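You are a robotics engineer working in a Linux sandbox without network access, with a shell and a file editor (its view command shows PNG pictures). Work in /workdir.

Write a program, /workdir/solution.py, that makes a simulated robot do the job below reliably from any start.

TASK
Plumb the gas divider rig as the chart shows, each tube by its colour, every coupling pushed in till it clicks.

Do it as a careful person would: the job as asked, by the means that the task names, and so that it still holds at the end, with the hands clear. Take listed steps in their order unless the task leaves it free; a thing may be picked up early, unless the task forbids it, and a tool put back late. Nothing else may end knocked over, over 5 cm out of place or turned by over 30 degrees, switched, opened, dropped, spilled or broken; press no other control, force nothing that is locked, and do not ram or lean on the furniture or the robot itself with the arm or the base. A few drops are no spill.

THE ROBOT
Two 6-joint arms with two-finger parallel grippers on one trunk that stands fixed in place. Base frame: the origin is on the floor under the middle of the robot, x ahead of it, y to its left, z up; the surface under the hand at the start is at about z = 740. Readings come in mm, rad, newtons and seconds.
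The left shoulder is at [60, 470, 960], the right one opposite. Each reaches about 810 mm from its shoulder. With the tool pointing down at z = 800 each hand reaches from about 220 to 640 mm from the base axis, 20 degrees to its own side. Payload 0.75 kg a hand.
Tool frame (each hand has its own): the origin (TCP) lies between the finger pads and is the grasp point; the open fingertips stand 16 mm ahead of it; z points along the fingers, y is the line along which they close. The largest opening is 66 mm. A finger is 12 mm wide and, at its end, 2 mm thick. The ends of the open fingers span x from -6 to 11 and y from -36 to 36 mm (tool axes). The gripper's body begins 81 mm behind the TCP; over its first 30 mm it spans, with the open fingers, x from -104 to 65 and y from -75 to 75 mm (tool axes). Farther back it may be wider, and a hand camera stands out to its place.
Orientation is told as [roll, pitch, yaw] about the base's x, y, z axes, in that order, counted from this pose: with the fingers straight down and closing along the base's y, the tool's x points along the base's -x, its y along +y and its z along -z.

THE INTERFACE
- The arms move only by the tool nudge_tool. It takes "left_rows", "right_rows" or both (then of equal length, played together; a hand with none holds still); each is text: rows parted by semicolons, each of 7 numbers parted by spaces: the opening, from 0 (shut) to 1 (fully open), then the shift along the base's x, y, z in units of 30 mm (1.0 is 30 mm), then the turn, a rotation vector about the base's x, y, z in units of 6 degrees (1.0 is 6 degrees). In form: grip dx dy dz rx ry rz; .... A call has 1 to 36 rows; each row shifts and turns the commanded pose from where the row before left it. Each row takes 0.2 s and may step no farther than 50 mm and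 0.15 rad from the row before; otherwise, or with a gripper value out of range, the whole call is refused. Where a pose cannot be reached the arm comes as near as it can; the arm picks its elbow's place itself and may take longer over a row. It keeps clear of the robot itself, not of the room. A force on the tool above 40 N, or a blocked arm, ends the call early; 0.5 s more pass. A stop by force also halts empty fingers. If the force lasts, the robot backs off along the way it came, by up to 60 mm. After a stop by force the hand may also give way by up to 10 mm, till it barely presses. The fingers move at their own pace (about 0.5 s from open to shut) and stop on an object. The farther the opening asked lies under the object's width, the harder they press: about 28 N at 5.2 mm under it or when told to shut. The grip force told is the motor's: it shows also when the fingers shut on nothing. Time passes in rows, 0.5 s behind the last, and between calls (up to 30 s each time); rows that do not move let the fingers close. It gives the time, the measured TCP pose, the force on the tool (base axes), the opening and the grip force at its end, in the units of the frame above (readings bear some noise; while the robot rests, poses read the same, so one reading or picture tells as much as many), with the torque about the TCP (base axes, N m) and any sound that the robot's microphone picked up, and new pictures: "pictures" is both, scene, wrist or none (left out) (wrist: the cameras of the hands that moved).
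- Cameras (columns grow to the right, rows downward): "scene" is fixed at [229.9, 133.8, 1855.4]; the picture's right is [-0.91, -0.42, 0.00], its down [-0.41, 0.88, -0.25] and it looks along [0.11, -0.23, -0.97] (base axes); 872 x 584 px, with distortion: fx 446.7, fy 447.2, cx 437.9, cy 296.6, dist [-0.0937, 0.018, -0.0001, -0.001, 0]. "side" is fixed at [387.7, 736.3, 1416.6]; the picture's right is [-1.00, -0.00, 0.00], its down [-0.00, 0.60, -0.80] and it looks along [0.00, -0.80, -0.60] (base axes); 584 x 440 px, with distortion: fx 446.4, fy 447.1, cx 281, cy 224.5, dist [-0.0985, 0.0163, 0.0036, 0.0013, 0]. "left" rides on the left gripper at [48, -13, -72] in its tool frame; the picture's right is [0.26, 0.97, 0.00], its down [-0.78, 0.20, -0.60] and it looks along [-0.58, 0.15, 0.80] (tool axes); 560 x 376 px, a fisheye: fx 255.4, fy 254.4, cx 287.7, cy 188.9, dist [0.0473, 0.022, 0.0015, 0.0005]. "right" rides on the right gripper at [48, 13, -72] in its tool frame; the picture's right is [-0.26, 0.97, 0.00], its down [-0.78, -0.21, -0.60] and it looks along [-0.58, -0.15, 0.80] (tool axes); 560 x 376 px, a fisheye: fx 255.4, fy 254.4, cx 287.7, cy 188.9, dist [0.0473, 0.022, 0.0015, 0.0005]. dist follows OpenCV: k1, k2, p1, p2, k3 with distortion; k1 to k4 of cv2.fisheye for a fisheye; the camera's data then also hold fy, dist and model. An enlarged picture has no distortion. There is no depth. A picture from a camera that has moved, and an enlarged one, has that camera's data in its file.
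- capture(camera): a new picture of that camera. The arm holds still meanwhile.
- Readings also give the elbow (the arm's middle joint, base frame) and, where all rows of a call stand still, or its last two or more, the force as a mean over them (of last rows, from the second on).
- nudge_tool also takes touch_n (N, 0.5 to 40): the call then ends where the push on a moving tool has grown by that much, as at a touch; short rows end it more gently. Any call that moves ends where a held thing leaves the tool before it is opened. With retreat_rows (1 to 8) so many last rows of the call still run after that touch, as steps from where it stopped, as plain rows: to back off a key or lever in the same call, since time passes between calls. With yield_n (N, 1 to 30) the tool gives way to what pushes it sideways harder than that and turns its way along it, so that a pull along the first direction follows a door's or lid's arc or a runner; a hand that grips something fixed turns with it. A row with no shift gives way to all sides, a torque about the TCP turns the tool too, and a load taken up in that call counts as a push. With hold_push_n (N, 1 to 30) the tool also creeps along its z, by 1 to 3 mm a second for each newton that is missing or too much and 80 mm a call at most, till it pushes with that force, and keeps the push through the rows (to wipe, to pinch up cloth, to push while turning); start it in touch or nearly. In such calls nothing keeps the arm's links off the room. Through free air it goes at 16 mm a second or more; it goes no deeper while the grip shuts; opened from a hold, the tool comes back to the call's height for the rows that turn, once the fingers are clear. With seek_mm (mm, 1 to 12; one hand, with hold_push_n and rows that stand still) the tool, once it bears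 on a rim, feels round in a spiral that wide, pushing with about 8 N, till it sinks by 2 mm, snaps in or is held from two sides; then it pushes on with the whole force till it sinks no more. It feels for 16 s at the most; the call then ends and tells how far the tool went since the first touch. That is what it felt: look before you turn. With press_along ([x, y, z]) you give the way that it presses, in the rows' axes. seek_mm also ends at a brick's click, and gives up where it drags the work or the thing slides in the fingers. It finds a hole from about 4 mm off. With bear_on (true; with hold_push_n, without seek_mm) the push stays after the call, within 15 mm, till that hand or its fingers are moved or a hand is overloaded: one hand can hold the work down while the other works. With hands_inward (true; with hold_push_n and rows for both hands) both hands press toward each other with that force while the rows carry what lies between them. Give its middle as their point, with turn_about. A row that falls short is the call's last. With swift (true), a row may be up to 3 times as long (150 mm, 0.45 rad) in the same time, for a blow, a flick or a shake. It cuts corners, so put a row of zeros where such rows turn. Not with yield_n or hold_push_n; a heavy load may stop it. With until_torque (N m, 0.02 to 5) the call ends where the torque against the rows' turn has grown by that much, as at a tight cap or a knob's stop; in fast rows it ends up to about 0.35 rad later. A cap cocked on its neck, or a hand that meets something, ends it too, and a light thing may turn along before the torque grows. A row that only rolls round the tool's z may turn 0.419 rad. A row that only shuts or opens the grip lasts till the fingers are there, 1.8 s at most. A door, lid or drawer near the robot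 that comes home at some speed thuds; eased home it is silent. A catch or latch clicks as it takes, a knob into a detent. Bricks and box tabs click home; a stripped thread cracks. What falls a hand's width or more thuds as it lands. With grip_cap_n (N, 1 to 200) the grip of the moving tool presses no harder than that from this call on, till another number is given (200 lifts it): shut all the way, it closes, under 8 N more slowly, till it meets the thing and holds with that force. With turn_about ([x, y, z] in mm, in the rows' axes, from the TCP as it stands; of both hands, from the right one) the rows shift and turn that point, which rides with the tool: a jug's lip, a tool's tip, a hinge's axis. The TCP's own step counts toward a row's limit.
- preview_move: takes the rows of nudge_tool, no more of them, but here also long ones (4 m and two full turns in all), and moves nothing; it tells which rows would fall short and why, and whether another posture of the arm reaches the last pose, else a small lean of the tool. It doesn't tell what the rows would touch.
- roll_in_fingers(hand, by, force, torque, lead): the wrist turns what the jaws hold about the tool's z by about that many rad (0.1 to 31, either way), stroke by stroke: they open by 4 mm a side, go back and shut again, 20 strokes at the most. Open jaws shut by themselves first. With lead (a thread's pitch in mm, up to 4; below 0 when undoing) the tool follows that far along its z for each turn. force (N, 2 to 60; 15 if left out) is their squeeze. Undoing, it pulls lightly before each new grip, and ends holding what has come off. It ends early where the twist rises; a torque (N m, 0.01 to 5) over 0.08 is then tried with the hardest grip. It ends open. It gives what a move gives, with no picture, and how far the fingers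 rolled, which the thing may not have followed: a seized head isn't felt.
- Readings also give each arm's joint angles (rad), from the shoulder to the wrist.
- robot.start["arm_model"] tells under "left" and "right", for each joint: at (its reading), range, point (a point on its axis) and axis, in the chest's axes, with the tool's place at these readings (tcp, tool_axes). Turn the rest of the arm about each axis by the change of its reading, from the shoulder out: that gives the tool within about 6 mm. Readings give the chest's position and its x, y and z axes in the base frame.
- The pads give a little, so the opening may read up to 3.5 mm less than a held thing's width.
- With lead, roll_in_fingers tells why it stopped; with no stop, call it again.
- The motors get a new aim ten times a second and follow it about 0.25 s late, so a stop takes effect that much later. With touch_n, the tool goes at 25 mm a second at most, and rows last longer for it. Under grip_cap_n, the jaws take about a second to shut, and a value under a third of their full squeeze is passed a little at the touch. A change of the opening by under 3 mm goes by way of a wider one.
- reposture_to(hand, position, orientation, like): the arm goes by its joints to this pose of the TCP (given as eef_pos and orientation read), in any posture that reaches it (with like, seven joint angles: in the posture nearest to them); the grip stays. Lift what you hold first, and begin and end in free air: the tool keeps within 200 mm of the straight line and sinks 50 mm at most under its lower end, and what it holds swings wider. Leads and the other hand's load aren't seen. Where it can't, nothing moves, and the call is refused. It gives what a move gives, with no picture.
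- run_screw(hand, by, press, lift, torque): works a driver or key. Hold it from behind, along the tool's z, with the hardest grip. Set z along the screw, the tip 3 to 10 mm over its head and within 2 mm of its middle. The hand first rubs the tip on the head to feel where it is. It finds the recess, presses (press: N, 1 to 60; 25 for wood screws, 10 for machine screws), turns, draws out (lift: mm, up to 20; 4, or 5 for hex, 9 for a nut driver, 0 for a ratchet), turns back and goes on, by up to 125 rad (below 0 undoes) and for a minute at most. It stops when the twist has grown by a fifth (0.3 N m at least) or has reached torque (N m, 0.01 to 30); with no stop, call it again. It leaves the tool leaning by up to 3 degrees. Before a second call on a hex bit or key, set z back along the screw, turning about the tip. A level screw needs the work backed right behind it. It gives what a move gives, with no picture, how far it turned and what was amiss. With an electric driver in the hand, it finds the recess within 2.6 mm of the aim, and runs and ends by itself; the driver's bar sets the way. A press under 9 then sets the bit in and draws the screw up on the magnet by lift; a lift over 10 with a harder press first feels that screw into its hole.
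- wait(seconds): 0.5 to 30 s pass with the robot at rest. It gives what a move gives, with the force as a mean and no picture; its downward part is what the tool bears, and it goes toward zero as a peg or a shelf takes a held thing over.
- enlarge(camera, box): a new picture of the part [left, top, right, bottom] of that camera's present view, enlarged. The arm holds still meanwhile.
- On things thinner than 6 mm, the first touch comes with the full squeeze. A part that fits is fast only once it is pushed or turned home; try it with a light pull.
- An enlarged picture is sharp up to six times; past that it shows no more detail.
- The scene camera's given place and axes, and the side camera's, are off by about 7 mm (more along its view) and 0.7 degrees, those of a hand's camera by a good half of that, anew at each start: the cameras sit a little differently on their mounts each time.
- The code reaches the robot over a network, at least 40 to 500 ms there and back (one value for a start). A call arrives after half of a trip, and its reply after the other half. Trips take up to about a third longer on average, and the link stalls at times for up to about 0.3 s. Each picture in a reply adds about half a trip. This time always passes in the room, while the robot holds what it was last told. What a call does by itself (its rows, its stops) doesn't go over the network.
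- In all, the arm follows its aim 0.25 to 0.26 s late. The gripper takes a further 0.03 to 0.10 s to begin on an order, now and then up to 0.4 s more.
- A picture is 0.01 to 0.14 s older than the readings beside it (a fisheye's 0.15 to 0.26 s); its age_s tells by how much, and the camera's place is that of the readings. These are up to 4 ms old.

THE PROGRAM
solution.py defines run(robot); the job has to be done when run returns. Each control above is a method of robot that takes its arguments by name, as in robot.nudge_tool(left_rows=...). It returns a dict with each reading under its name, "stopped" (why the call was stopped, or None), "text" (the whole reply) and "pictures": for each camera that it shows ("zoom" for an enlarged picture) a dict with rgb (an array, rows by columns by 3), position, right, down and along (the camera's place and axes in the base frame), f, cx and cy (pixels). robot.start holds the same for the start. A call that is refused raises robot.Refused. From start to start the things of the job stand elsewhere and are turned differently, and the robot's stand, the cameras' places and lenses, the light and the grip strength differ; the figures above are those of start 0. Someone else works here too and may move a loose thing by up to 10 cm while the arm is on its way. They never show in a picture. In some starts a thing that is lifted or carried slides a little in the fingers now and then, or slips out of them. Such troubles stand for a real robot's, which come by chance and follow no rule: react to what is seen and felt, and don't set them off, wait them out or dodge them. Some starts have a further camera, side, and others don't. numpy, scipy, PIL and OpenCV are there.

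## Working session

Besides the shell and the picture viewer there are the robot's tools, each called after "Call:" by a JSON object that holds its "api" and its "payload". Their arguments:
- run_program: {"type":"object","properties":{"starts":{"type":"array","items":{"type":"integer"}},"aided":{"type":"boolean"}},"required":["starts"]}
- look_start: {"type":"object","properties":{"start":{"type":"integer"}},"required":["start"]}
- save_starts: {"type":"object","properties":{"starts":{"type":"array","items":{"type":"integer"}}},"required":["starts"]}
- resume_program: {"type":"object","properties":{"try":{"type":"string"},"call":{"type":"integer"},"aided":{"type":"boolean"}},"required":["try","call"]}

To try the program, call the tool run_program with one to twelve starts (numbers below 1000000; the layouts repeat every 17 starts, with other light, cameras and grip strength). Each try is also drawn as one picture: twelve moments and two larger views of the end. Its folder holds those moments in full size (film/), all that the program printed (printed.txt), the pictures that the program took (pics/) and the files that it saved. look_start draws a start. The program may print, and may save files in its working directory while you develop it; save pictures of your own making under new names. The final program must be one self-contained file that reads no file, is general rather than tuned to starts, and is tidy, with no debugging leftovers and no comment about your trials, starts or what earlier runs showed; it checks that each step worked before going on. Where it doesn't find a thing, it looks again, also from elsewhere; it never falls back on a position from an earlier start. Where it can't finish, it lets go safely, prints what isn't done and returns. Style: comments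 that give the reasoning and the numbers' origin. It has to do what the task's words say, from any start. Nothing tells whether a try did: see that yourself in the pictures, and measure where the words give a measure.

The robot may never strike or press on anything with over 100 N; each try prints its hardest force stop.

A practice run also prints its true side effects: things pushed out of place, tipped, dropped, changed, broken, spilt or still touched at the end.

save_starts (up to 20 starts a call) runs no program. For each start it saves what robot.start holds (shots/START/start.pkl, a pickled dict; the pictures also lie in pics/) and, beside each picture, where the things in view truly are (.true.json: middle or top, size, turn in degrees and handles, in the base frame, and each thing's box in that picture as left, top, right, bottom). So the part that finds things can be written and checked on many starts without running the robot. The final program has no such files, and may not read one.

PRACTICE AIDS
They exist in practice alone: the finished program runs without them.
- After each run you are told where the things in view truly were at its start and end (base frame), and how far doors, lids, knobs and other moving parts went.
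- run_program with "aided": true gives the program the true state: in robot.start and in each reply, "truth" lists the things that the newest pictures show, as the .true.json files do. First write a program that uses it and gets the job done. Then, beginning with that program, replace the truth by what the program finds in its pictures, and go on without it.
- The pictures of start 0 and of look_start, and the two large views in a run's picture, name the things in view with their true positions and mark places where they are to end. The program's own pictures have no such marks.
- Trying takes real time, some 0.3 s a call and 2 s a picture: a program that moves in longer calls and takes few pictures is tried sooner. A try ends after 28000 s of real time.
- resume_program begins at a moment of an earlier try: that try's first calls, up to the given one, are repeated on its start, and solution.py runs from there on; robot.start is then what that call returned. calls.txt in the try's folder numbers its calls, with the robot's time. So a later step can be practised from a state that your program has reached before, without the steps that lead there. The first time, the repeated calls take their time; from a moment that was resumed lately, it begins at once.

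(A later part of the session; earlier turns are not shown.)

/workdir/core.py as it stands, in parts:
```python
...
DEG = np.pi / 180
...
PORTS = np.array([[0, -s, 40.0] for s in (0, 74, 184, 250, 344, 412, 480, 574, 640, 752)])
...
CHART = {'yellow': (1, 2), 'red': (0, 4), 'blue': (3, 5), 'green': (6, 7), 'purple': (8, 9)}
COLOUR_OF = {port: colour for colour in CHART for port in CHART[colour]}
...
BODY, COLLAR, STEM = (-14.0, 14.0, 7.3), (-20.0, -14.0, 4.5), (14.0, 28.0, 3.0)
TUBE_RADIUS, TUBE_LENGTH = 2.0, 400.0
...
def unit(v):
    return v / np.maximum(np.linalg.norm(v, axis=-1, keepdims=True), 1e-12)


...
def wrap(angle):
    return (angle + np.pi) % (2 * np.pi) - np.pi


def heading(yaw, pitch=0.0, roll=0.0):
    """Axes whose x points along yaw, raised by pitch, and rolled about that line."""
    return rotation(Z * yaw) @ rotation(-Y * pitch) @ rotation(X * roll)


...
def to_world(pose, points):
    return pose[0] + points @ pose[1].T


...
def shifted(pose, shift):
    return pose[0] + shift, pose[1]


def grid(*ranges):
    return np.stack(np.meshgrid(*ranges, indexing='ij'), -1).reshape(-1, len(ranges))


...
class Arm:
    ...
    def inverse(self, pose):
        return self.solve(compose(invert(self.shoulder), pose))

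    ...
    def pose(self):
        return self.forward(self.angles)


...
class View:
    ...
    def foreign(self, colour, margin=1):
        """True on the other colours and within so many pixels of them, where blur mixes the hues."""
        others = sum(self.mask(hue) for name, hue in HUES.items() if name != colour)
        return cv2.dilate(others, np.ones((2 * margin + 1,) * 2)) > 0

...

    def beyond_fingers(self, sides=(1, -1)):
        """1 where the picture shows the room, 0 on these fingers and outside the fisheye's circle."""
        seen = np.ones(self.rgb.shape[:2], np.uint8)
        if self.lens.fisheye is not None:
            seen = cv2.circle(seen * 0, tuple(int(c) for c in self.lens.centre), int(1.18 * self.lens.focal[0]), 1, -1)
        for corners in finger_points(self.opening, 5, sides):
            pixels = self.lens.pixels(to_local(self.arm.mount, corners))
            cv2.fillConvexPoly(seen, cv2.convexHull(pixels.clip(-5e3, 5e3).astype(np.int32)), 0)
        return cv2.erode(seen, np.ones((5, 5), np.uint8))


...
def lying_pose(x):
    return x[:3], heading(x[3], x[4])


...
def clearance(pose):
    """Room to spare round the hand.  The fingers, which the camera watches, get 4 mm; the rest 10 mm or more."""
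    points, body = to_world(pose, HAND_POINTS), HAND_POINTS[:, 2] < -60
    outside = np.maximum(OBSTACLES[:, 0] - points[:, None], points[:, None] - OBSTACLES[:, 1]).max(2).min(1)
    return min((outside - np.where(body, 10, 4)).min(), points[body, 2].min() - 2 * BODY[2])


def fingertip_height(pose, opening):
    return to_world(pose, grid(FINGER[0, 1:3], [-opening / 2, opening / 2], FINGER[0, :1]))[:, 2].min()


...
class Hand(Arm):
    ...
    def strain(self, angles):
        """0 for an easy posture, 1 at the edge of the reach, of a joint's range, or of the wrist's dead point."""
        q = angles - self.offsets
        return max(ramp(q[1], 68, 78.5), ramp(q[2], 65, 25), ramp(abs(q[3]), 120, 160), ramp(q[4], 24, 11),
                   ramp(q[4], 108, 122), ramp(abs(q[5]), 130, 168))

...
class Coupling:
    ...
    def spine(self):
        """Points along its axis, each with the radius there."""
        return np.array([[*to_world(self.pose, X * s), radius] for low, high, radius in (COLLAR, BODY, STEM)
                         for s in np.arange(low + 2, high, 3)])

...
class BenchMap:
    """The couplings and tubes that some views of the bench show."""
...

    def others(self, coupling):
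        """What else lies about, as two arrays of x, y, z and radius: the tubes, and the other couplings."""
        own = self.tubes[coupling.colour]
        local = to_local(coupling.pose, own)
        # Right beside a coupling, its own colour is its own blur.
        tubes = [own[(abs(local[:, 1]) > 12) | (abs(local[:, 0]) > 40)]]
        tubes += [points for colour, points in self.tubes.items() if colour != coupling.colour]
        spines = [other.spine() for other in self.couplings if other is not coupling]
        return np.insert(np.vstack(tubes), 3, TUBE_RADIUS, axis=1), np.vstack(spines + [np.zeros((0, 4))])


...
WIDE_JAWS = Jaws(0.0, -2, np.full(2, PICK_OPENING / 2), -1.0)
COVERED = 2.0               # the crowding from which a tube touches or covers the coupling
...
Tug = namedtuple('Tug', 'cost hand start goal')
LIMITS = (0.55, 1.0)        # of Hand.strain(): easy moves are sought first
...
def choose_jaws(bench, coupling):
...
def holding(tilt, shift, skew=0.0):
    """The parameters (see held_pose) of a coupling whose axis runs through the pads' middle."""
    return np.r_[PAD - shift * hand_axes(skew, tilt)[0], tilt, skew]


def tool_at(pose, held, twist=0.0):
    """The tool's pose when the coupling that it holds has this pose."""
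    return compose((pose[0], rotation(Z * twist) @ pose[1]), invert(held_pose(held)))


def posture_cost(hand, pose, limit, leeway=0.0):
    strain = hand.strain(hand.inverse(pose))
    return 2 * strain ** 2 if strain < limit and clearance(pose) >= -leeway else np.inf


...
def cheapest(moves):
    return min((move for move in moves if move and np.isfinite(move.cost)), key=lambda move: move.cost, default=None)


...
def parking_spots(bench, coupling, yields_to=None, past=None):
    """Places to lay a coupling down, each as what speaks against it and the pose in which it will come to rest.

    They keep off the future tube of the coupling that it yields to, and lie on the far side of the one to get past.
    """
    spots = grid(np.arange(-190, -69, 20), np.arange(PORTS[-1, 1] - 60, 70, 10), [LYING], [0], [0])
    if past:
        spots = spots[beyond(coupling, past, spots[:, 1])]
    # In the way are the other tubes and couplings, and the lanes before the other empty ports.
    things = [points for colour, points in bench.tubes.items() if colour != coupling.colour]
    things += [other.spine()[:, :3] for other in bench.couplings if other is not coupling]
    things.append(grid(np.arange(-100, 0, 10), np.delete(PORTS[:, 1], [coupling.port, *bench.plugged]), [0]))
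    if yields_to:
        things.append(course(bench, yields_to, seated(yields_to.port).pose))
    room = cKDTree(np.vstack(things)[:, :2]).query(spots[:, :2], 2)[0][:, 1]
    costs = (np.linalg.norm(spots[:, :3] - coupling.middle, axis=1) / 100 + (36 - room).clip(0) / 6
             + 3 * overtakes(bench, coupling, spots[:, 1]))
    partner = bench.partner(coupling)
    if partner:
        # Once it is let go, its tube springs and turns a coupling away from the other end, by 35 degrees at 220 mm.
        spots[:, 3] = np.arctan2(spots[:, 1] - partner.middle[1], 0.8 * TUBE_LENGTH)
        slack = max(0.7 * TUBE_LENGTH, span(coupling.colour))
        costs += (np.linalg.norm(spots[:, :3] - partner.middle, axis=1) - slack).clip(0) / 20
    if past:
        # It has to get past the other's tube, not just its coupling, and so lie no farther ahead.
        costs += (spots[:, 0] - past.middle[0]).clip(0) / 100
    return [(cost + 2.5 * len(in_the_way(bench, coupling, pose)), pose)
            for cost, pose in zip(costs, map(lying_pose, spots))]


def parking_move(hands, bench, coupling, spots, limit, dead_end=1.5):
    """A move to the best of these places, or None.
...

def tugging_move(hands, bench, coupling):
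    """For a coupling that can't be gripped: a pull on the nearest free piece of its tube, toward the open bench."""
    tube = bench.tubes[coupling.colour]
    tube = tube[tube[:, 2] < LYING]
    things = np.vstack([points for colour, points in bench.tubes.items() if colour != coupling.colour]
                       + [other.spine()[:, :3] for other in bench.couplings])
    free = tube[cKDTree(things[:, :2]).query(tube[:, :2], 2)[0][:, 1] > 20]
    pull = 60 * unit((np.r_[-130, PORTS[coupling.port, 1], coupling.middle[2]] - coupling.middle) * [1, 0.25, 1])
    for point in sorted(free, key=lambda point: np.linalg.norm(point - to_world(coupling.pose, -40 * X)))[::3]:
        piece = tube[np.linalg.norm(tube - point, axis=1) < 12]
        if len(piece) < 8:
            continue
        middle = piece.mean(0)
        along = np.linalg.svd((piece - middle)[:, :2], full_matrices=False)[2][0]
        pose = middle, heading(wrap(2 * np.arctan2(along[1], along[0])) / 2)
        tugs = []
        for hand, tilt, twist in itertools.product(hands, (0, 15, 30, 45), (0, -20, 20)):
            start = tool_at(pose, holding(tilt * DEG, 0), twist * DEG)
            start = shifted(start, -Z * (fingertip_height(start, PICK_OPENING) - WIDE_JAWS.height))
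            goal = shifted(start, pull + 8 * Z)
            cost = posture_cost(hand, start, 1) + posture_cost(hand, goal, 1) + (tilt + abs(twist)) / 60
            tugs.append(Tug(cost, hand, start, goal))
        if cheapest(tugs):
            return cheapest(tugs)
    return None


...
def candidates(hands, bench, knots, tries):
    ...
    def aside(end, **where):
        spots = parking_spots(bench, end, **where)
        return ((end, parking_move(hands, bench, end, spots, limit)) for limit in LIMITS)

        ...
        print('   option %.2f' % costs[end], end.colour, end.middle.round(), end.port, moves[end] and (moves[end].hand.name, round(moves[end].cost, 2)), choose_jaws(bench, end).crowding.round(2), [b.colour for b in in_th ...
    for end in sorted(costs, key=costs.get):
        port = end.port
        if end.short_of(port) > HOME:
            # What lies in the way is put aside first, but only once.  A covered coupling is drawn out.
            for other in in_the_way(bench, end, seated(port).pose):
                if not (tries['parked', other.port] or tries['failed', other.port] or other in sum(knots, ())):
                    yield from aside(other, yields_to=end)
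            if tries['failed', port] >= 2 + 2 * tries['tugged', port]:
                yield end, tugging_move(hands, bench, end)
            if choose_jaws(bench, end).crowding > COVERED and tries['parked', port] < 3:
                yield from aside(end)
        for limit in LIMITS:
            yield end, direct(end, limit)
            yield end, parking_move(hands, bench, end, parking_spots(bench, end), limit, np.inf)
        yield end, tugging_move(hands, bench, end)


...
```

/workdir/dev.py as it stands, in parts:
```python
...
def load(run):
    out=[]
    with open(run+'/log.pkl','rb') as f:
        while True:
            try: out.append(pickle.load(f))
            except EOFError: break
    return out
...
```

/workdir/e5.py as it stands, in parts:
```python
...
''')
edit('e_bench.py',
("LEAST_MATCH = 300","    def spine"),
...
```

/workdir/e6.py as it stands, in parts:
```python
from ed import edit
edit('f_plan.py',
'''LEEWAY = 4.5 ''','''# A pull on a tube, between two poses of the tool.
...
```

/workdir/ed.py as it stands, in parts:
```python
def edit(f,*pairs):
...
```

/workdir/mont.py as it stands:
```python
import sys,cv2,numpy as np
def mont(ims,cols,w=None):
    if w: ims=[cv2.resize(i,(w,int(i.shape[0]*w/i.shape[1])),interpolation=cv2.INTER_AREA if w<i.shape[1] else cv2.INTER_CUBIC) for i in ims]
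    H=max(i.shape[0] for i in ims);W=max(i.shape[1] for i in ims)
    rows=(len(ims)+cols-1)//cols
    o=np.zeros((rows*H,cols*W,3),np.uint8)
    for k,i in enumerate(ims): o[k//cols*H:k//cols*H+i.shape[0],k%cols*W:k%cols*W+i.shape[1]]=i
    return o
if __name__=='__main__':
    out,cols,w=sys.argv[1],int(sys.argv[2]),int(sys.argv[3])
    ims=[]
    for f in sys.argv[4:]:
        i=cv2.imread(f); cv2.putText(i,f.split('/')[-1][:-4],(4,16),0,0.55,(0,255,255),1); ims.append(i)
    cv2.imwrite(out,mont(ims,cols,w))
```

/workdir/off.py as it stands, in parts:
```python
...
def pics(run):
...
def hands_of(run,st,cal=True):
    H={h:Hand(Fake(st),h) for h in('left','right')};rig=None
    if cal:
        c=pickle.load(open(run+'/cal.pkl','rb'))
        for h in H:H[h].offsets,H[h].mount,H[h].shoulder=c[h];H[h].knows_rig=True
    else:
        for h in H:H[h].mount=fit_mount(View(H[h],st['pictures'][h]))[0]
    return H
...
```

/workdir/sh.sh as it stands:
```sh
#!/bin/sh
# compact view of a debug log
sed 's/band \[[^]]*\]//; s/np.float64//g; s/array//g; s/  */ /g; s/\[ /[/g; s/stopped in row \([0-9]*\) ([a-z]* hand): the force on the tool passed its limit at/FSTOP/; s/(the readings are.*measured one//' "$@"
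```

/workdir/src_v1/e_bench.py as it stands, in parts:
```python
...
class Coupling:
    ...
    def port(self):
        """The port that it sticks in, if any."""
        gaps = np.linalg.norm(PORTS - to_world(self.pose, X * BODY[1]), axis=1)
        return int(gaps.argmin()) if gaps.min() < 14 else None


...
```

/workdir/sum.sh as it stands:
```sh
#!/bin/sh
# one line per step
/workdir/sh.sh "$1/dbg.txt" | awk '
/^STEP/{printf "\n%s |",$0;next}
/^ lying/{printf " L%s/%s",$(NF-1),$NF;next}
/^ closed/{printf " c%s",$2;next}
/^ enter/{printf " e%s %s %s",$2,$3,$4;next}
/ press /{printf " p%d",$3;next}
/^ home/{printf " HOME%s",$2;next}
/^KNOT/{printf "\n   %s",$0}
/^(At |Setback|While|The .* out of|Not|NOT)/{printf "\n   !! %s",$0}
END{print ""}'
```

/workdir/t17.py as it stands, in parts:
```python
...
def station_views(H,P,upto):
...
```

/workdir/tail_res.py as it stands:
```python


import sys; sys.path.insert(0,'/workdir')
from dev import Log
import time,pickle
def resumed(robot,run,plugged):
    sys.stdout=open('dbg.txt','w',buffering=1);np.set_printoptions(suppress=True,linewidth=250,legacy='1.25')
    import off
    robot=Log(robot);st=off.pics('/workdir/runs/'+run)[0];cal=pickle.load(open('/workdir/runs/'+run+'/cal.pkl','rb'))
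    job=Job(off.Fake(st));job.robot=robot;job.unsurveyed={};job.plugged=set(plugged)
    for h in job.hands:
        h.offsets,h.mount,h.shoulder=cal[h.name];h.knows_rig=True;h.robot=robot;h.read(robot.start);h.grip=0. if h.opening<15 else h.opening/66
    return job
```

View /workdir/v/a.png

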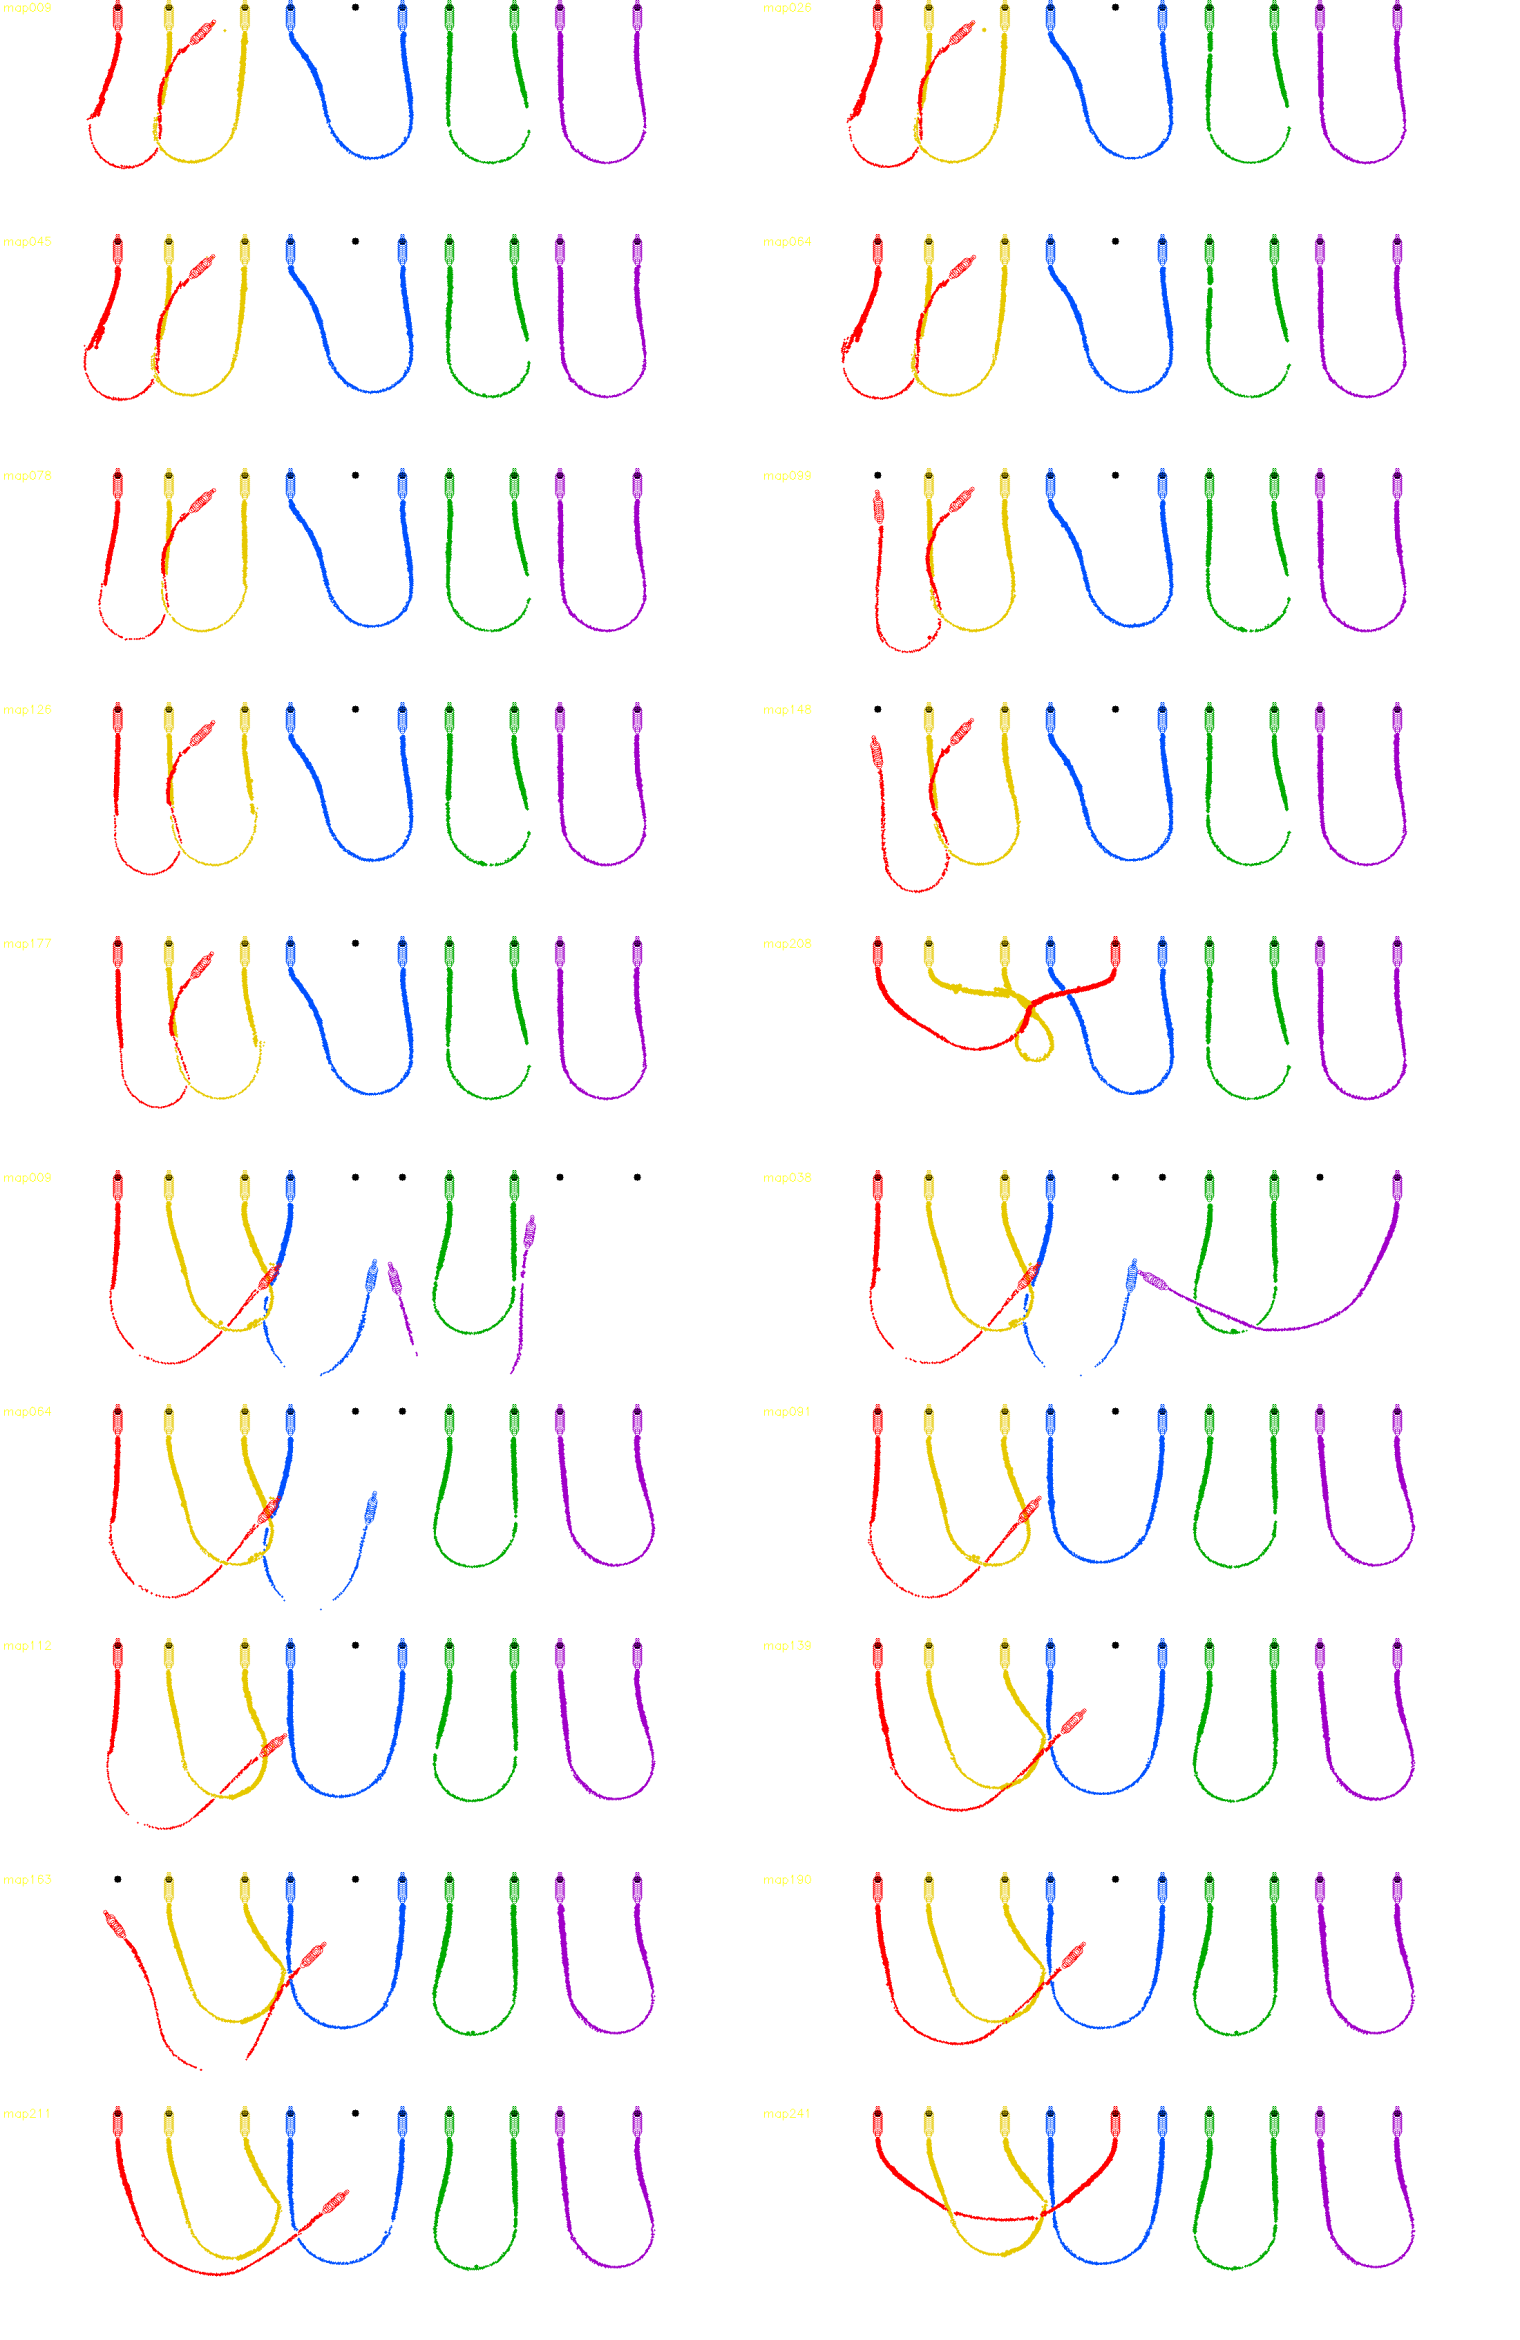

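```bash
cd /workdir && ./sh.sh runs/017_start28/dbg.txt | awk '/^STEP 91/,/^STEP 140/' | grep -v "seat\|spot" | sed 's/ q \[.*\] F/ F/' | cut -c1-170 | grep -v " 1[0-9][0-9]\.[0-9 ]*\] err\| 2[0-9][0-9]\.[0-9 ]*\] err"; python3 mont.py v/a.png 2 760 runs/015_start29/map0*.png runs/015_start29/map1[01]*.png runs/015_start29/map3*.png
```

```text
STEP 91 red [-145. -218. 7.] -40 -> 4 park [-150. -302. 7.] -20 left [15. 0.] 0 0.87 -2 [8.8 8.8] 3.0
 92 left [-159. -205.7 77.7] err [-1.7 2.3 -1.9] [-0.1 0.8 -0.2] F [5.7 -6.9 3. ] 17.7 931.5
 lying [-145.6 -217.5 8.8] [-39.3 -2.1] moved [-0.5 0.8 1.8] 55 421 0.98
 94 left [-145.5 -217. 44.7] err [0.8 -0.2 4.2] [-0.2 -0.5 -0.5] F [-13.6 15.2 1.8] 17.7 933.1
 95 left [-141.5 -219.2 26.5] err [4.9 -2.4 6.1] [-1. -1. 0.2] F [0.1 2.2 6.6] 18.0 934.7
 96 left [-144. -217. 24.6] err [2.4 -0.2 4.2] [-0.4 -0.5 0.2] F [6.7 -5. 7.3] 18.7 935.9
 97 left [-143.9 -216.9 24.5] err [2.5 -0.1 4. ] [-0.3 -0.6 0.3] F [-8.8 13. 5.3] 18.4 936.9
 closed 1.7
Setback: the fingers shut to 1.7 mm on the red coupling
 103 left [-152.2 -209.7 70.7] err [-5.3 4. -15.5] [0.9 1.1 0. ] F [12.3 -13.5 -6.5] 23.8 944.9
 option 4.40 red [-147. -223. 7.] 4 None 3.0 []
STEP 113 red [-147. -223. 7.] -49 -> 4 park [-150. -302. 7.] -20 left [15. 0.] 0 0.82 -2 [8.8 8.8] 3.0
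 114 left [-158.2 -209.6 75.4] err [-0.4 1.2 -4.3] [0.1 0.2 0. ] F [-10.1 12.4 3.5] 17.7 975.7
 lying [-147.2 -222.5 9. ] [-50. -2.3] moved [0.2 0.4 2. ] 54 417 1.0
 116 left [-148.8 -220.9 39.8] err [-0.9 0.8 -0.7] [0.2 -0.1 0.1] F [-12.6 14.4 2.2] 17.7 977.3
 117 left [-145. -223.3 24.5] err [2.8 -1.5 4. ] [-0.5 -0.2 0.2] F [-11. 12.6 7.8] 18.4 978.7
 118 left [-146.1 -222.9 22.5] err [1.7 -1.2 2. ] [-0.3 -0.4 -0.4] F [4. -2.2 6. ] 18.4 979.8
 119 left [-147.7 -221.7 21.2] err [0.2 0. 0.7] [0. -0.3 -0.4] F [5.7 -4.7 4.5] 18.4 980.7
 closed 13.3
 122 left [-123.7 -279.8 71.9] err [27.7 21.7 -5.7] [2.4 -1.4 1.7] F [-5.2 34.6 0.3] 12.9 985.6
 123 left [-123.6 -283.5 34.7] err [27.8 18. 6.2] [0.8 -1.5 1.7] F [22.7 13.7 7.9] 13.3 987.2
 124 left [-114.4 -277.4 24.7] err [36.9 24.1 6.2] [0.4 -1.7 3. ] F [6.5 -2.5 -2.3] 12.9 stopped in row 5 (left hand): the arm was blocked; the commanded pose is now the 
Setback: the left arm stopped in row 5 (left hand): the arm was blocked; the commanded pose is now the measured one
 125 left [-114.4 -277.2 24.6] err [-0. 0.2 -0.1] [0. -0. 0.] F [8.1 -4.5 -2. ] 12.9 989.8
 126 left [-115.5 -276.8 28.6] err [-1.1 0.6 -3.3] [0.3 0.6 -0.1] F [-2. 6. -7.] 12.9 990.8
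 127 left [-115.1 -275. 21.2] err [-0.7 2.4 1.4] [0.1 -0.3 -0.1] F [10.2 -5.7 3.6] 12.9 992.0
 130 left [-124.4 -275.8 80.2] err [0.6 -2.2 -3.5] [0.4 0.2 0. ] F [1.5 5.6 -8.8] 24.5 995.4
 option 2.10 red [-113. -281. 7.] 4 None 0.0 []
STEP 140 TUG red [-113. -281. 7.] left [-206. -42. 15.] [-250. -82. 23.]
```

View /workdir/v/a.png

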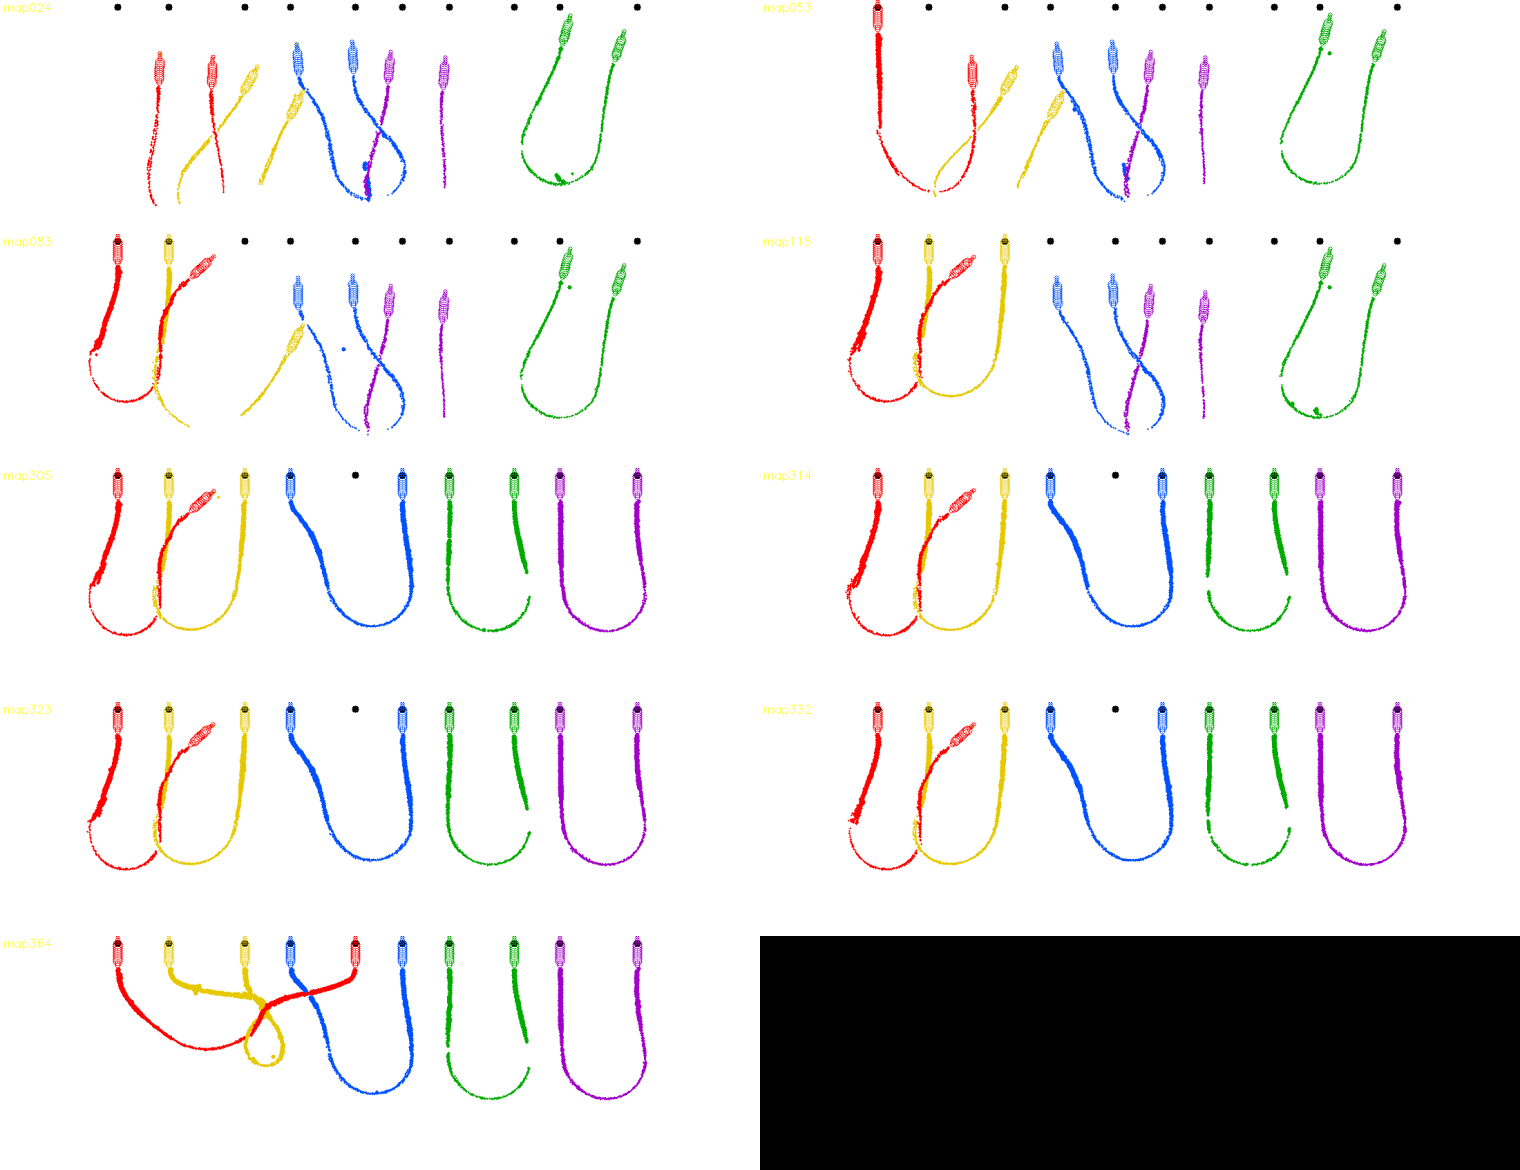

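```bash
cd /workdir && cat > e7.py <<'EOF'
from ed import edit
edit('f_plan.py',
('def tugging_move','def beyond'),
'''def tugging_move(hands, bench, coupling):
    """For a coupling that can't be gripped: a pull on the first free piece of tube behind it, or None."""
    tube, others = bench.tubes[coupling.colour], cKDTree(bench.foreign(coupling)[:, :2])
    point, along = to_world(coupling.pose, X * COLLAR[0]), coupling.pose[1][:, 0]
    for _ in range(9):
        # Follow the tube in steps of 14 mm; where it is hidden, straight on.
        piece = tube[np.linalg.norm((tube - point + 14 * along)[:, :2], axis=1) < 9]
        if len(piece) < 3:
            point = point - 14 * along
            continue
        point, along = piece.mean(0), unit((point - piece.mean(0)) * [1, 1, 0])
        # A pull along the tube slackens the rest of it, so the other end stays in its port.
        pull = -50 * unit(along + X * (coupling.middle[0] > -90)) + 8 * Z
        tugs = []
        for hand, tilt, twist in itertools.product(hands, (0, 15, 30, 45), (0, -25, 25)):
            yaw = wrap(2 * np.arctan2(along[1], along[0])) / 2
            start = tool_at((point, heading(yaw)), holding(tilt * DEG, 0), twist * DEG)
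            start = shifted(start, Z * (max(WIDE_JAWS.height, point[2] - 15) - fingertip_height(start, 0)))
            cost = posture_cost(hand, start, 1) + posture_cost(hand, shifted(start, pull), 1)
            tugs.append(Tug(cost + (tilt + abs(twist)) / 60, hand, start, shifted(start, pull)))
        if cheapest(tugs) and others.query(point[:2], 2)[0][1] > 15:
            return cheapest(tugs)
    return None


''',
('''    things = [points for colour, points in bench.tubes''','''    if yields_to:'''),
'''    lanes = grid(np.arange(-100, 0, 10), np.delete(PORTS[:, 1], [coupling.port, *bench.plugged]), [0])
    things = [bench.foreign(coupling), lanes]
''',
'''    if past:
        # It has''','''    for port in bench.plugged - set(CHART[coupling.colour]):
        # A tube that touches the coupling may get caught with it, and mustn't then be pulled out of its port.
        if (np.linalg.norm(bench.tubes[COLOUR_OF[port]] - coupling.middle, axis=1) < 15).any():
            now = max(0.35 * TUBE_LENGTH, np.linalg.norm(coupling.middle - PORTS[port]))
            costs += (np.linalg.norm(spots[:, :3] - PORTS[port], axis=1) - now).clip(0) / 8
    if past:
        # It has''',
('''            if tries['failed', port] >= 2''','''        for limit in LIMITS:
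            yield end, direct'''),
'''            if choose_jaws(bench, end).crowding > COVERED:
                if tries['failed', port] >= 2 + 2 * tries['tugged', port]:
                    yield end, tugging_move(hands, bench, end)
                if tries['parked', port] < 3:
                    yield from aside(end)
''')
edit('e_bench.py',
'''    def others(self, coupling):''','''    def foreign(self, coupling):
        """Points along all that is neither this coupling nor its tube."""
        return np.vstack([points for colour, points in self.tubes.items() if colour != coupling.colour]
                         + [other.spine()[:, :3] for other in self.couplings if other is not coupling])

    def others(self, coupling):''')
EOF
python3 e7.py && ./build.sh && cat core.py tail_res.py > solution.py && cat >> solution.py <<'EOF'
def run(robot):
    global plan
    job=resumed(robot,'015_start29',set(range(10))-{4});job.active=job.hands[1]
    real=plan
    def plan(hands,bench,knots,tries):
        if not tries['tugged',4]:
            m=tugging_move(hands,bench,bench.loose[0]);print('tug',m and m.start[0])
            if m: return bench.loose[0],m
        return real(hands,bench,knots,tries)
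    job.run()
EOF
cat > t18.py <<'EOF'
from t17 import *
run='runs/015_start29';st,lg,P=pics(run);H=hands_of(run,st);hs=list(H.values())
for n,pl in ((332,set(range(10))-{4}),(24,set())):
    with contextlib.redirect_stdout(io.StringIO()): b=BenchMap(station_views(H,P,n),pl)
    for c in b.loose:
        m=tugging_move(hs,b,c);print(c.colour,c.middle,m and (m.hand.name,m.start[0],m.goal[0],m.start[1][:,2]))
    print(parking_move(hs,b,b.loose[0],parking_spots(b,b.loose[0]),1.0))
EOF
python3 t18.py | cut -c1-200
```

```text
red [ -38.89 -120.77    7.  ] ('left', array([-61.38, -95.49,  16.65]), array([-106.82,  -74.61,   24.65]), array([ 0.24, -0.11, -0.97]))
None
red [-92.6  -60.28   7.  ] ('left', array([-123.23,  -58.91,   15.  ]), array([-173.14,  -55.9 ,   23.  ]), array([ 0.,  0., -1.]))
red [ -96.63 -136.62    7.  ] ('left', array([-126.29, -135.37,   15.  ]), array([-176.22, -132.72,   23.  ]), array([ 0.,  0., -1.]))
blue [ -74.67 -340.39    7.  ] ('right', array([-108.43, -341.91,   16.65]), array([-158.41, -343.33,   24.65]), array([ 0.26,  0.01, -0.97]))
blue [ -78.04 -260.93    7.  ] ('left', array([-139.41, -285.38,   15.  ]), array([-187.47, -299.17,   23.  ]), array([ 0.,  0., -1.]))
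green [ -58.92 -725.19    7.  ] ('right', array([ -87.9 , -715.71,   15.  ]), array([-137.25, -707.66,   23.  ]), array([ 0.,  0., -1.]))
green [ -35.77 -648.5     7.  ] ('right', array([ -71.19, -638.09,   17.11]), array([-120.64, -630.68,   25.11]), array([ 0.48, -0.15, -0.87]))
purple [ -90.09 -392.05    7.  ] ('right', array([-123.7 , -390.12,   16.65]), array([-173.7 , -389.32,   24.65]), array([ 0.26, -0.  , -0.97]))
purple [ -98.25 -472.09    7.  ] ('right', array([-128.24, -469.19,   15.  ]), array([-177.89, -463.27,   23.  ]), array([ 0.,  0., -1.]))
yellow [-144.35 -257.16    7.  ] ('left', array([-171.25, -242.77,   15.  ]), array([-214.4, -217.5,   23. ]), array([ 0.,  0., -1.]))
yellow [-108.29 -190.26    7.  ] ('left', array([-134.82, -175.91,   15.  ]), array([-179.35, -153.17,   23.  ]), array([ 0.,  0., -1.]))
Move(cost=np.float64(0.39617848362548735), hand=<core.Hand object at 0x7fcf530cde80>, held=array([ 1.57,  0.  , 11.52,  0.26,  0.  ]), twist=0.0, goal=(array([-110.,  -42.,    7.]), array([[1., 0., 0.
       [0., 1., 0.],
       [0., 0., 1.]])), port=None)
```

Call:
{"api": "resume_program", "payload": {"try": "015_start29", "call": 332}}

```text
start 29: the program ran to its end; ended at 1107 s after 157 calls; force stops 1, the hardest at 40 N; side effects: none; picture: runs/018_start29/film.png
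truly, at the start (base frame, mm): yellow tube middle [275.0, 174.0, 744.0]; yellow coupling middle [409.0, 140.0, 747.0], turned -120.0 degrees; yellow coupling middle [374.0, 73.0, 747.0], turned -118.0 degrees; red tube middle [289.0, 236.0, 744.0]; red coupling middle [425.0, 273.0, 747.0], turned -92.0 degrees; red coupling middle [421.0, 196.0, 747.0], turned -92.0 degrees; blue tube middle [317.0, -13.0, 744.0]; blue coupling middle [439.0, 72.0, 747.0], turned -88.0 degrees; blue coupling middle [442.0, -8.0, 747.0], turned -88.0 degrees; green tube middle [342.0, -317.0, 743.0]; green coupling middle [482.0, -318.0, 747.0], turned -107.0 degrees; green coupling middle [459.0, -394.0, 747.0], turned -107.0 degrees; purple tube middle [290.0, -87.0, 743.0]; purple coupling middle [427.0, -61.0, 747.0], turned -96.0 degrees; purple coupling middle [420.0, -140.0, 747.0], turned -96.0 degrees
truly, at the end (base frame, mm): yellow tube middle [372.0, 211.0, 754.0]; yellow coupling middle [502.0, 258.0, 779.0], turned -90.0 degrees; yellow coupling middle [503.0, 148.0, 780.0], turned -90.0 degrees; red tube middle [367.0, 311.0, 751.0]; red coupling middle [503.0, 332.0, 780.0], turned -90.0 degrees; red coupling middle [486.0, 228.0, 747.0], turned -125.0 degrees; blue tube middle [376.0, -23.0, 757.0]; blue coupling middle [502.0, 82.0, 780.0], turned -90.0 degrees; blue coupling middle [503.0, -80.0, 780.0], turned -89.0 degrees; green tube middle [371.0, -202.0, 758.0]; green coupling middle [503.0, -148.0, 780.0], turned -90.0 degrees; green coupling middle [502.0, -242.0, 780.0], turned -89.0 degrees; purple tube middle [371.0, -369.0, 757.0]; purple coupling middle [503.0, -308.0, 780.0], turned -90.0 degrees; purple coupling middle [503.0, -420.0, 780.0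], turned -90.0 degrees; bridge tube middle [378.0, 830.0, 773.0], turned -90.0 degrees
```

```bash
cd /workdir && cp core.py solution.py; ./sum.sh runs/018_start29 | uniq -c; ./sh.sh runs/018_start29/dbg.txt | grep -v "seat\|spot" | sed 's/ q \[.*\] F/ F/' | sed -n '8,24p' | cut -c1-150; python3 mont.py v/a.png 2 760 $(ls runs/018_start29/map*.png | head -2); ls runs/018_start29/pics | head -20 | tr '\n' ' '
```

```text
      1 
      1 STEP 9 TUG red [-38. -120. 7.] left [-61. -96. 17.] [-106. -76. 25.] | c2.1
      1    !! Setback: the left arm stopped in row 2 (left hand): the held thing left the tool; the commanded pose is now the measured one
      1 STEP 30 red [-32. -101. 7.] -35 -> 4 left [40. 0.] 0 1.6 -2 [8.8 15. ] 3.0 |
      1    !! Setback: no clear way for the left arm
      1 STEP 40 red [-31. -101. 7.] -35 -> 4 left [40. 0.] 0 1.57 -2 [8.8 15. ] 3.0 |
      1    !! Setback: no clear way for the left arm
      1 STEP 50 red [-31. -102. 7.] -35 -> 4 left [40. 0.] 0 1.57 -2 [8.8 15. ] 3.0 |
      1    !! Setback: no clear way for the left arm
      1 STEP 60 red [-31. -101. 7.] -35 -> 4 left [40. 0.] 0 1.58 -2 [8.8 15. ] 3.0 |
      1    !! Setback: no clear way for the left arm
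      1 STEP 70 red [-31. -101. 7.] -35 -> 4 left [40. 0.] 0 1.58 -2 [8.8 15. ] 3.0 |
      1    !! Setback: no clear way for the left arm
      1 STEP 80 red [-31. -101. 7.] -35 -> 4 left [40. 0.] 0 1.57 -2 [8.8 15. ] 3.0 |
      1    !! Setback: no clear way for the left arm
      1 STEP 90 red [-31. -101. 7.] -35 -> 4 left [40. 0.] 0 1.57 -2 [8.8 15. ] 3.0 |
      1    !! Setback: no clear way for the left arm
      1 STEP 100 red [-31. -101. 7.] -35 -> 4 left [40. 0.] 0 1.57 -2 [8.8 15. ] 3.0 |
      1    !! Setback: no clear way for the left arm
      1 STEP 110 red [-31. -101. 7.] -35 -> 4 left [40. 0.] 0 1.58 -2 [8.8 15. ] 3.0 |
      1    !! Setback: no clear way for the left arm
      1 STEP 120 red [-31. -101. 7.] -35 -> 4 left [40. 0.] 0 1.58 -2 [8.8 15. ] 3.0 |
      1    !! Setback: no clear way for the left arm
      1 STEP 130 red [-31. -101. 7.] -35 -> 4 left [40. 0.] 0 1.57 -2 [8.8 15. ] 3.0 |
      1    !! Setback: no clear way for the left arm
      1 STEP 140 red [-31. -102. 7.] -37 -> 4 left [45. 0.] 0 2.05 -2 [8.8 15. ] 3.0 | L428/1.0
      1    !! Setback: the left arm FSTOP 40 N 
      1 STEP 157 red [-30. -101. 7.] -35 -> 4 left [40. 0.] 0 1.55 -2 [8.8 15. ] 3.0 |
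      1    !! Setback: no clear way for the left arm
      1    !! Not done: the red tube is not latched in divider SPAN.
 8 left [-68.8 -186.2 153.9] err [1.3 0.8 -6.1] [0.5 0. 0. ] F [-15.4 15.2 -2.2] 29.6 683.8
 9 left [-184.3 -316.6 183. ] err [2.4 -1.4 -2. ] [0.3 -0.3 -0.1] F [-10.9 20. -3. ] 29.6 686.2
tug [-60.69 -95.93 16.65]
STEP 9 TUG red [-38. -120. 7.] left [-61. -96. 17.] [-106. -76. 25.]
 10 left [-66.7 -96. 77.8] err [-6. -0.1 2.2] [-0.7 0.7 -0. ] F [1.9 -2.9 3.7] 19.7 690.6
 11 left [-59.1 -95.4 39.8] err [1.6 0.5 3.1] [-0.4 -0.4 -0.1] F [-11. 6.4 4.7] 19.7 692.1
 12 left [-58.9 -97.3 19.9] err [1.8 -1.4 3.2] [-0.4 -0.5 0. ] F [-1.8 1.4 7.5] 19.5 693.6
 13 left [-59. -97. 19.1] err [1.7 -1.1 2.4] [-0.4 -0.5 -0. ] F [-7.1 6.2 5.1] 19.7 694.7
 14 left [-59. -97.1 19.1] err [1.7 -1.2 2.4] [-0.4 -0.5 -0. ] F [-6.4 5.4 4.8] 19.7 695.9
 closed 2.1
 17 left [-59.5 -93.4 21.8] err [46.9 -17.7 -2.9] [0.1 -0.5 -0.2] F [-5.7 3.1 4.6] 3.6 stopped in row 2 (left hand): the held thing left the tool; the
Setback: the left arm stopped in row 2 (left hand): the held thing left the tool; the commanded pose is now the measured one
 20 left [-65.5 -92.3 80.6] err [1.8 0. -3.3] [0.4 0.4 -0. ] F [-2.5 2.5 -9.2] 24.1 703.3
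 21 left [-63.7 69.4 167. ] err [6.5 -3.6 7. ] [-0.8 -1.2 -0.1] F [-0.9 -0.8 -9.1] 24.1 705.8
 22 left [-189. -55. 187.6] err [-2.3 0.3 2.6] [0.6 -0.2 -0. ] F [13.6 -8.1 -2.2] 24.1 708.2
 23 left [-69. -186.7 155.1] err [1.2 0.2 -4.9] [0.1 0.3 0.4] F [-12. 11.9 -0.9] 24.1 711.1
 24 left [-184.8 -314.8 184.6] err [1.8 0.4 -0.4] [0.3 -0.4 -0.2] F [-11. 21.1 -3.2] 24.1 713.5
382_right.json 382_right.png 383_right.json 383_right.png 384_right.json 384_right.png 385_right.json 385_right.png 386_right.json 386_right.png 388_left.json 388_left.png 389_left.json 389_left.png 390_left.json 390_left.png 391_left.json 391_left.png 404_left.json 404_left.png 
```

View /workdir/v/a.png

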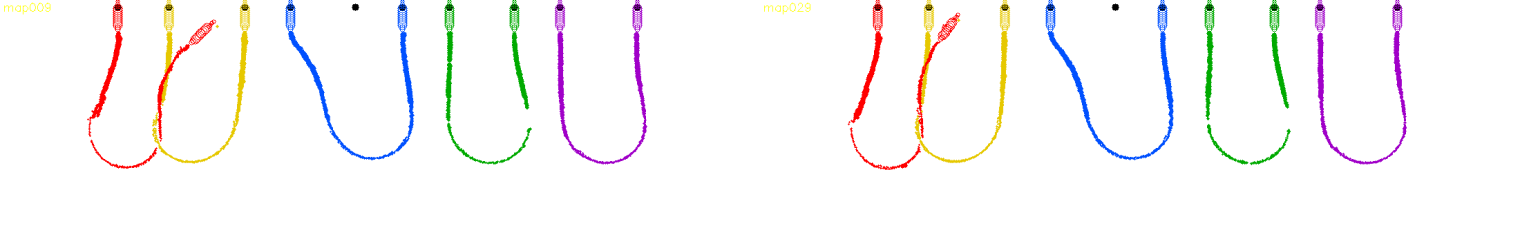

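```bash
cd /workdir && cat > t18.py <<'EOF'
from t17 import *
run='runs/015_start29';st,lg,P=pics(run);H=hands_of(run,st);hs=list(H.values());h=hs[0]
pose=lying_pose(np.array([-31,-101,7,-35*DEG,0]))
for tilt in (30,35,40,45):
  t=tool_at(pose,holding(tilt*DEG,-2))
  print(tilt,[(round(clearance(p)),round(h.strain(h.inverse(p)),2)) for s in np.linspace(0,1,5) for p in [shifted(t,s*(15*t[1][:,0]*[1,1,0]+Z*63))]])
EOF
python3 t18.py | sed 's/np.float64//g'; ./sh.sh runs/018_start29/dbg.txt | grep -A8 "STEP 140" | sed 's/ dq \[.*\] F/ F/' | cut -c1-170; python3 - <<'EOF'
import sys;sys.path.insert(0,'/workdir')
from dev import load
for n,name,kw,r in load('/workdir/runs/018_start29')[14:19]: print(n,kw.get('left_rows','')[:60],r['left_opening'],r['left_grasp_force'],r['stopped'])
EOF
```

```text
30 [(-9, (1.25)), (-6, (1.12)), (4, (0.99)), (13, (0.84)), (20, (0.68))]
35 [(-3, (1.34)), (-1, (1.4)), (3, (1.4)), (14, (1.33)), (23, (1.21))]
40 [(2, (0.85)), (4, (0.91)), (7, (1.04)), (17, (1.17)), (22, (1.28))]
45 [(1, (1.06)), (9, (1.01)), (11, (0.95)), (14, (0.87)), (21, (0.75))]
STEP 140 red [-31. -102. 7.] -37 -> 4 left [45. 0.] 0 2.05 -2 [8.8 15. ] 3.0
 141 left [-46.4 -87.9 73.9] err [0.4 5.7 -5.4] [-0.4 0.3 -0.2] q [-26 35 113 -140 17 152] F [-9.3 7.7 5.7] 24.1 1065.4
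 lying [-32.2 -98.1 7.8] [-34.9 -1.2] moved [-1.6 3.8 0.8] 69 428 1.0
 143 left [-40.7 -98.4 44.8] err [-1. -1.8 4.4] [-0. -0.4 -0.3] q [-28 41 111 -157 17 166] F [-15.3 8.5 15.8] 23.7 1068.0
 144 left [-39.8 -103.9 36. ] err [0. -7.3 15.5] [-0.7 -1.6 -1.1] q [-29 43 110 -159 20 169] F [-0.9 -1.7 2.7] 25.0 FSTOP 40 N  1069.7
Setback: the left arm FSTOP 40 N 
 147 left [-55.8 -89. 77.6] err [0.7 1.8 -6.6] [0.3 0.9 0.3] q [-28 33 115 -150 15 160] F [10.4 -6.4 -10.2] 23.3 1073.2
 148 left [-68.8 70.4 165.9] err [1.4 -2.6 5.9] [0.3 -0.6 -0.3] q [-11 22 95 2 60 6] F [-0.9 0.7 -9.7] 23.3 1079.8
 149 left [-187.8 -56.5 186.2] err [-1.2 -1.2 1.2] [0.6 -0. -0.2] q [-38 11 106 5 62 -22] F [9.7 -6.6 -3.7] 23.3 1082.2
14 0.30303 -0.00128 -0.00741 0.00148 -0.00400 -0.00019 0.00449; 19.7 0.1 None
15 0.03030 0.00000 0.00000 0.00000 0.00000 0.00000 0.00000 3.6 4.7 stopped in row 1 (left hand): the held thing left the tool; the commanded pose is now the measured one
16 0.03030 0.00000 0.00000 0.00000 0.00000 0.00000 0.00000 2.1 33.2 None
17 0.03030 -0.12033 -0.10933 0.55762 -0.14338 -0.09821 -0.04416 3.6 4.9 stopped in row 2 (left hand): the held thing left the tool; the commanded pose is now the measured one
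18 0.03030 0.00000 0.00000 0.00000 0.00000 0.00000 0.00000;0.03 3.6 4.5 stopped in row 2 (left hand): the held thing left the tool; the commanded pose is now the measured one
```

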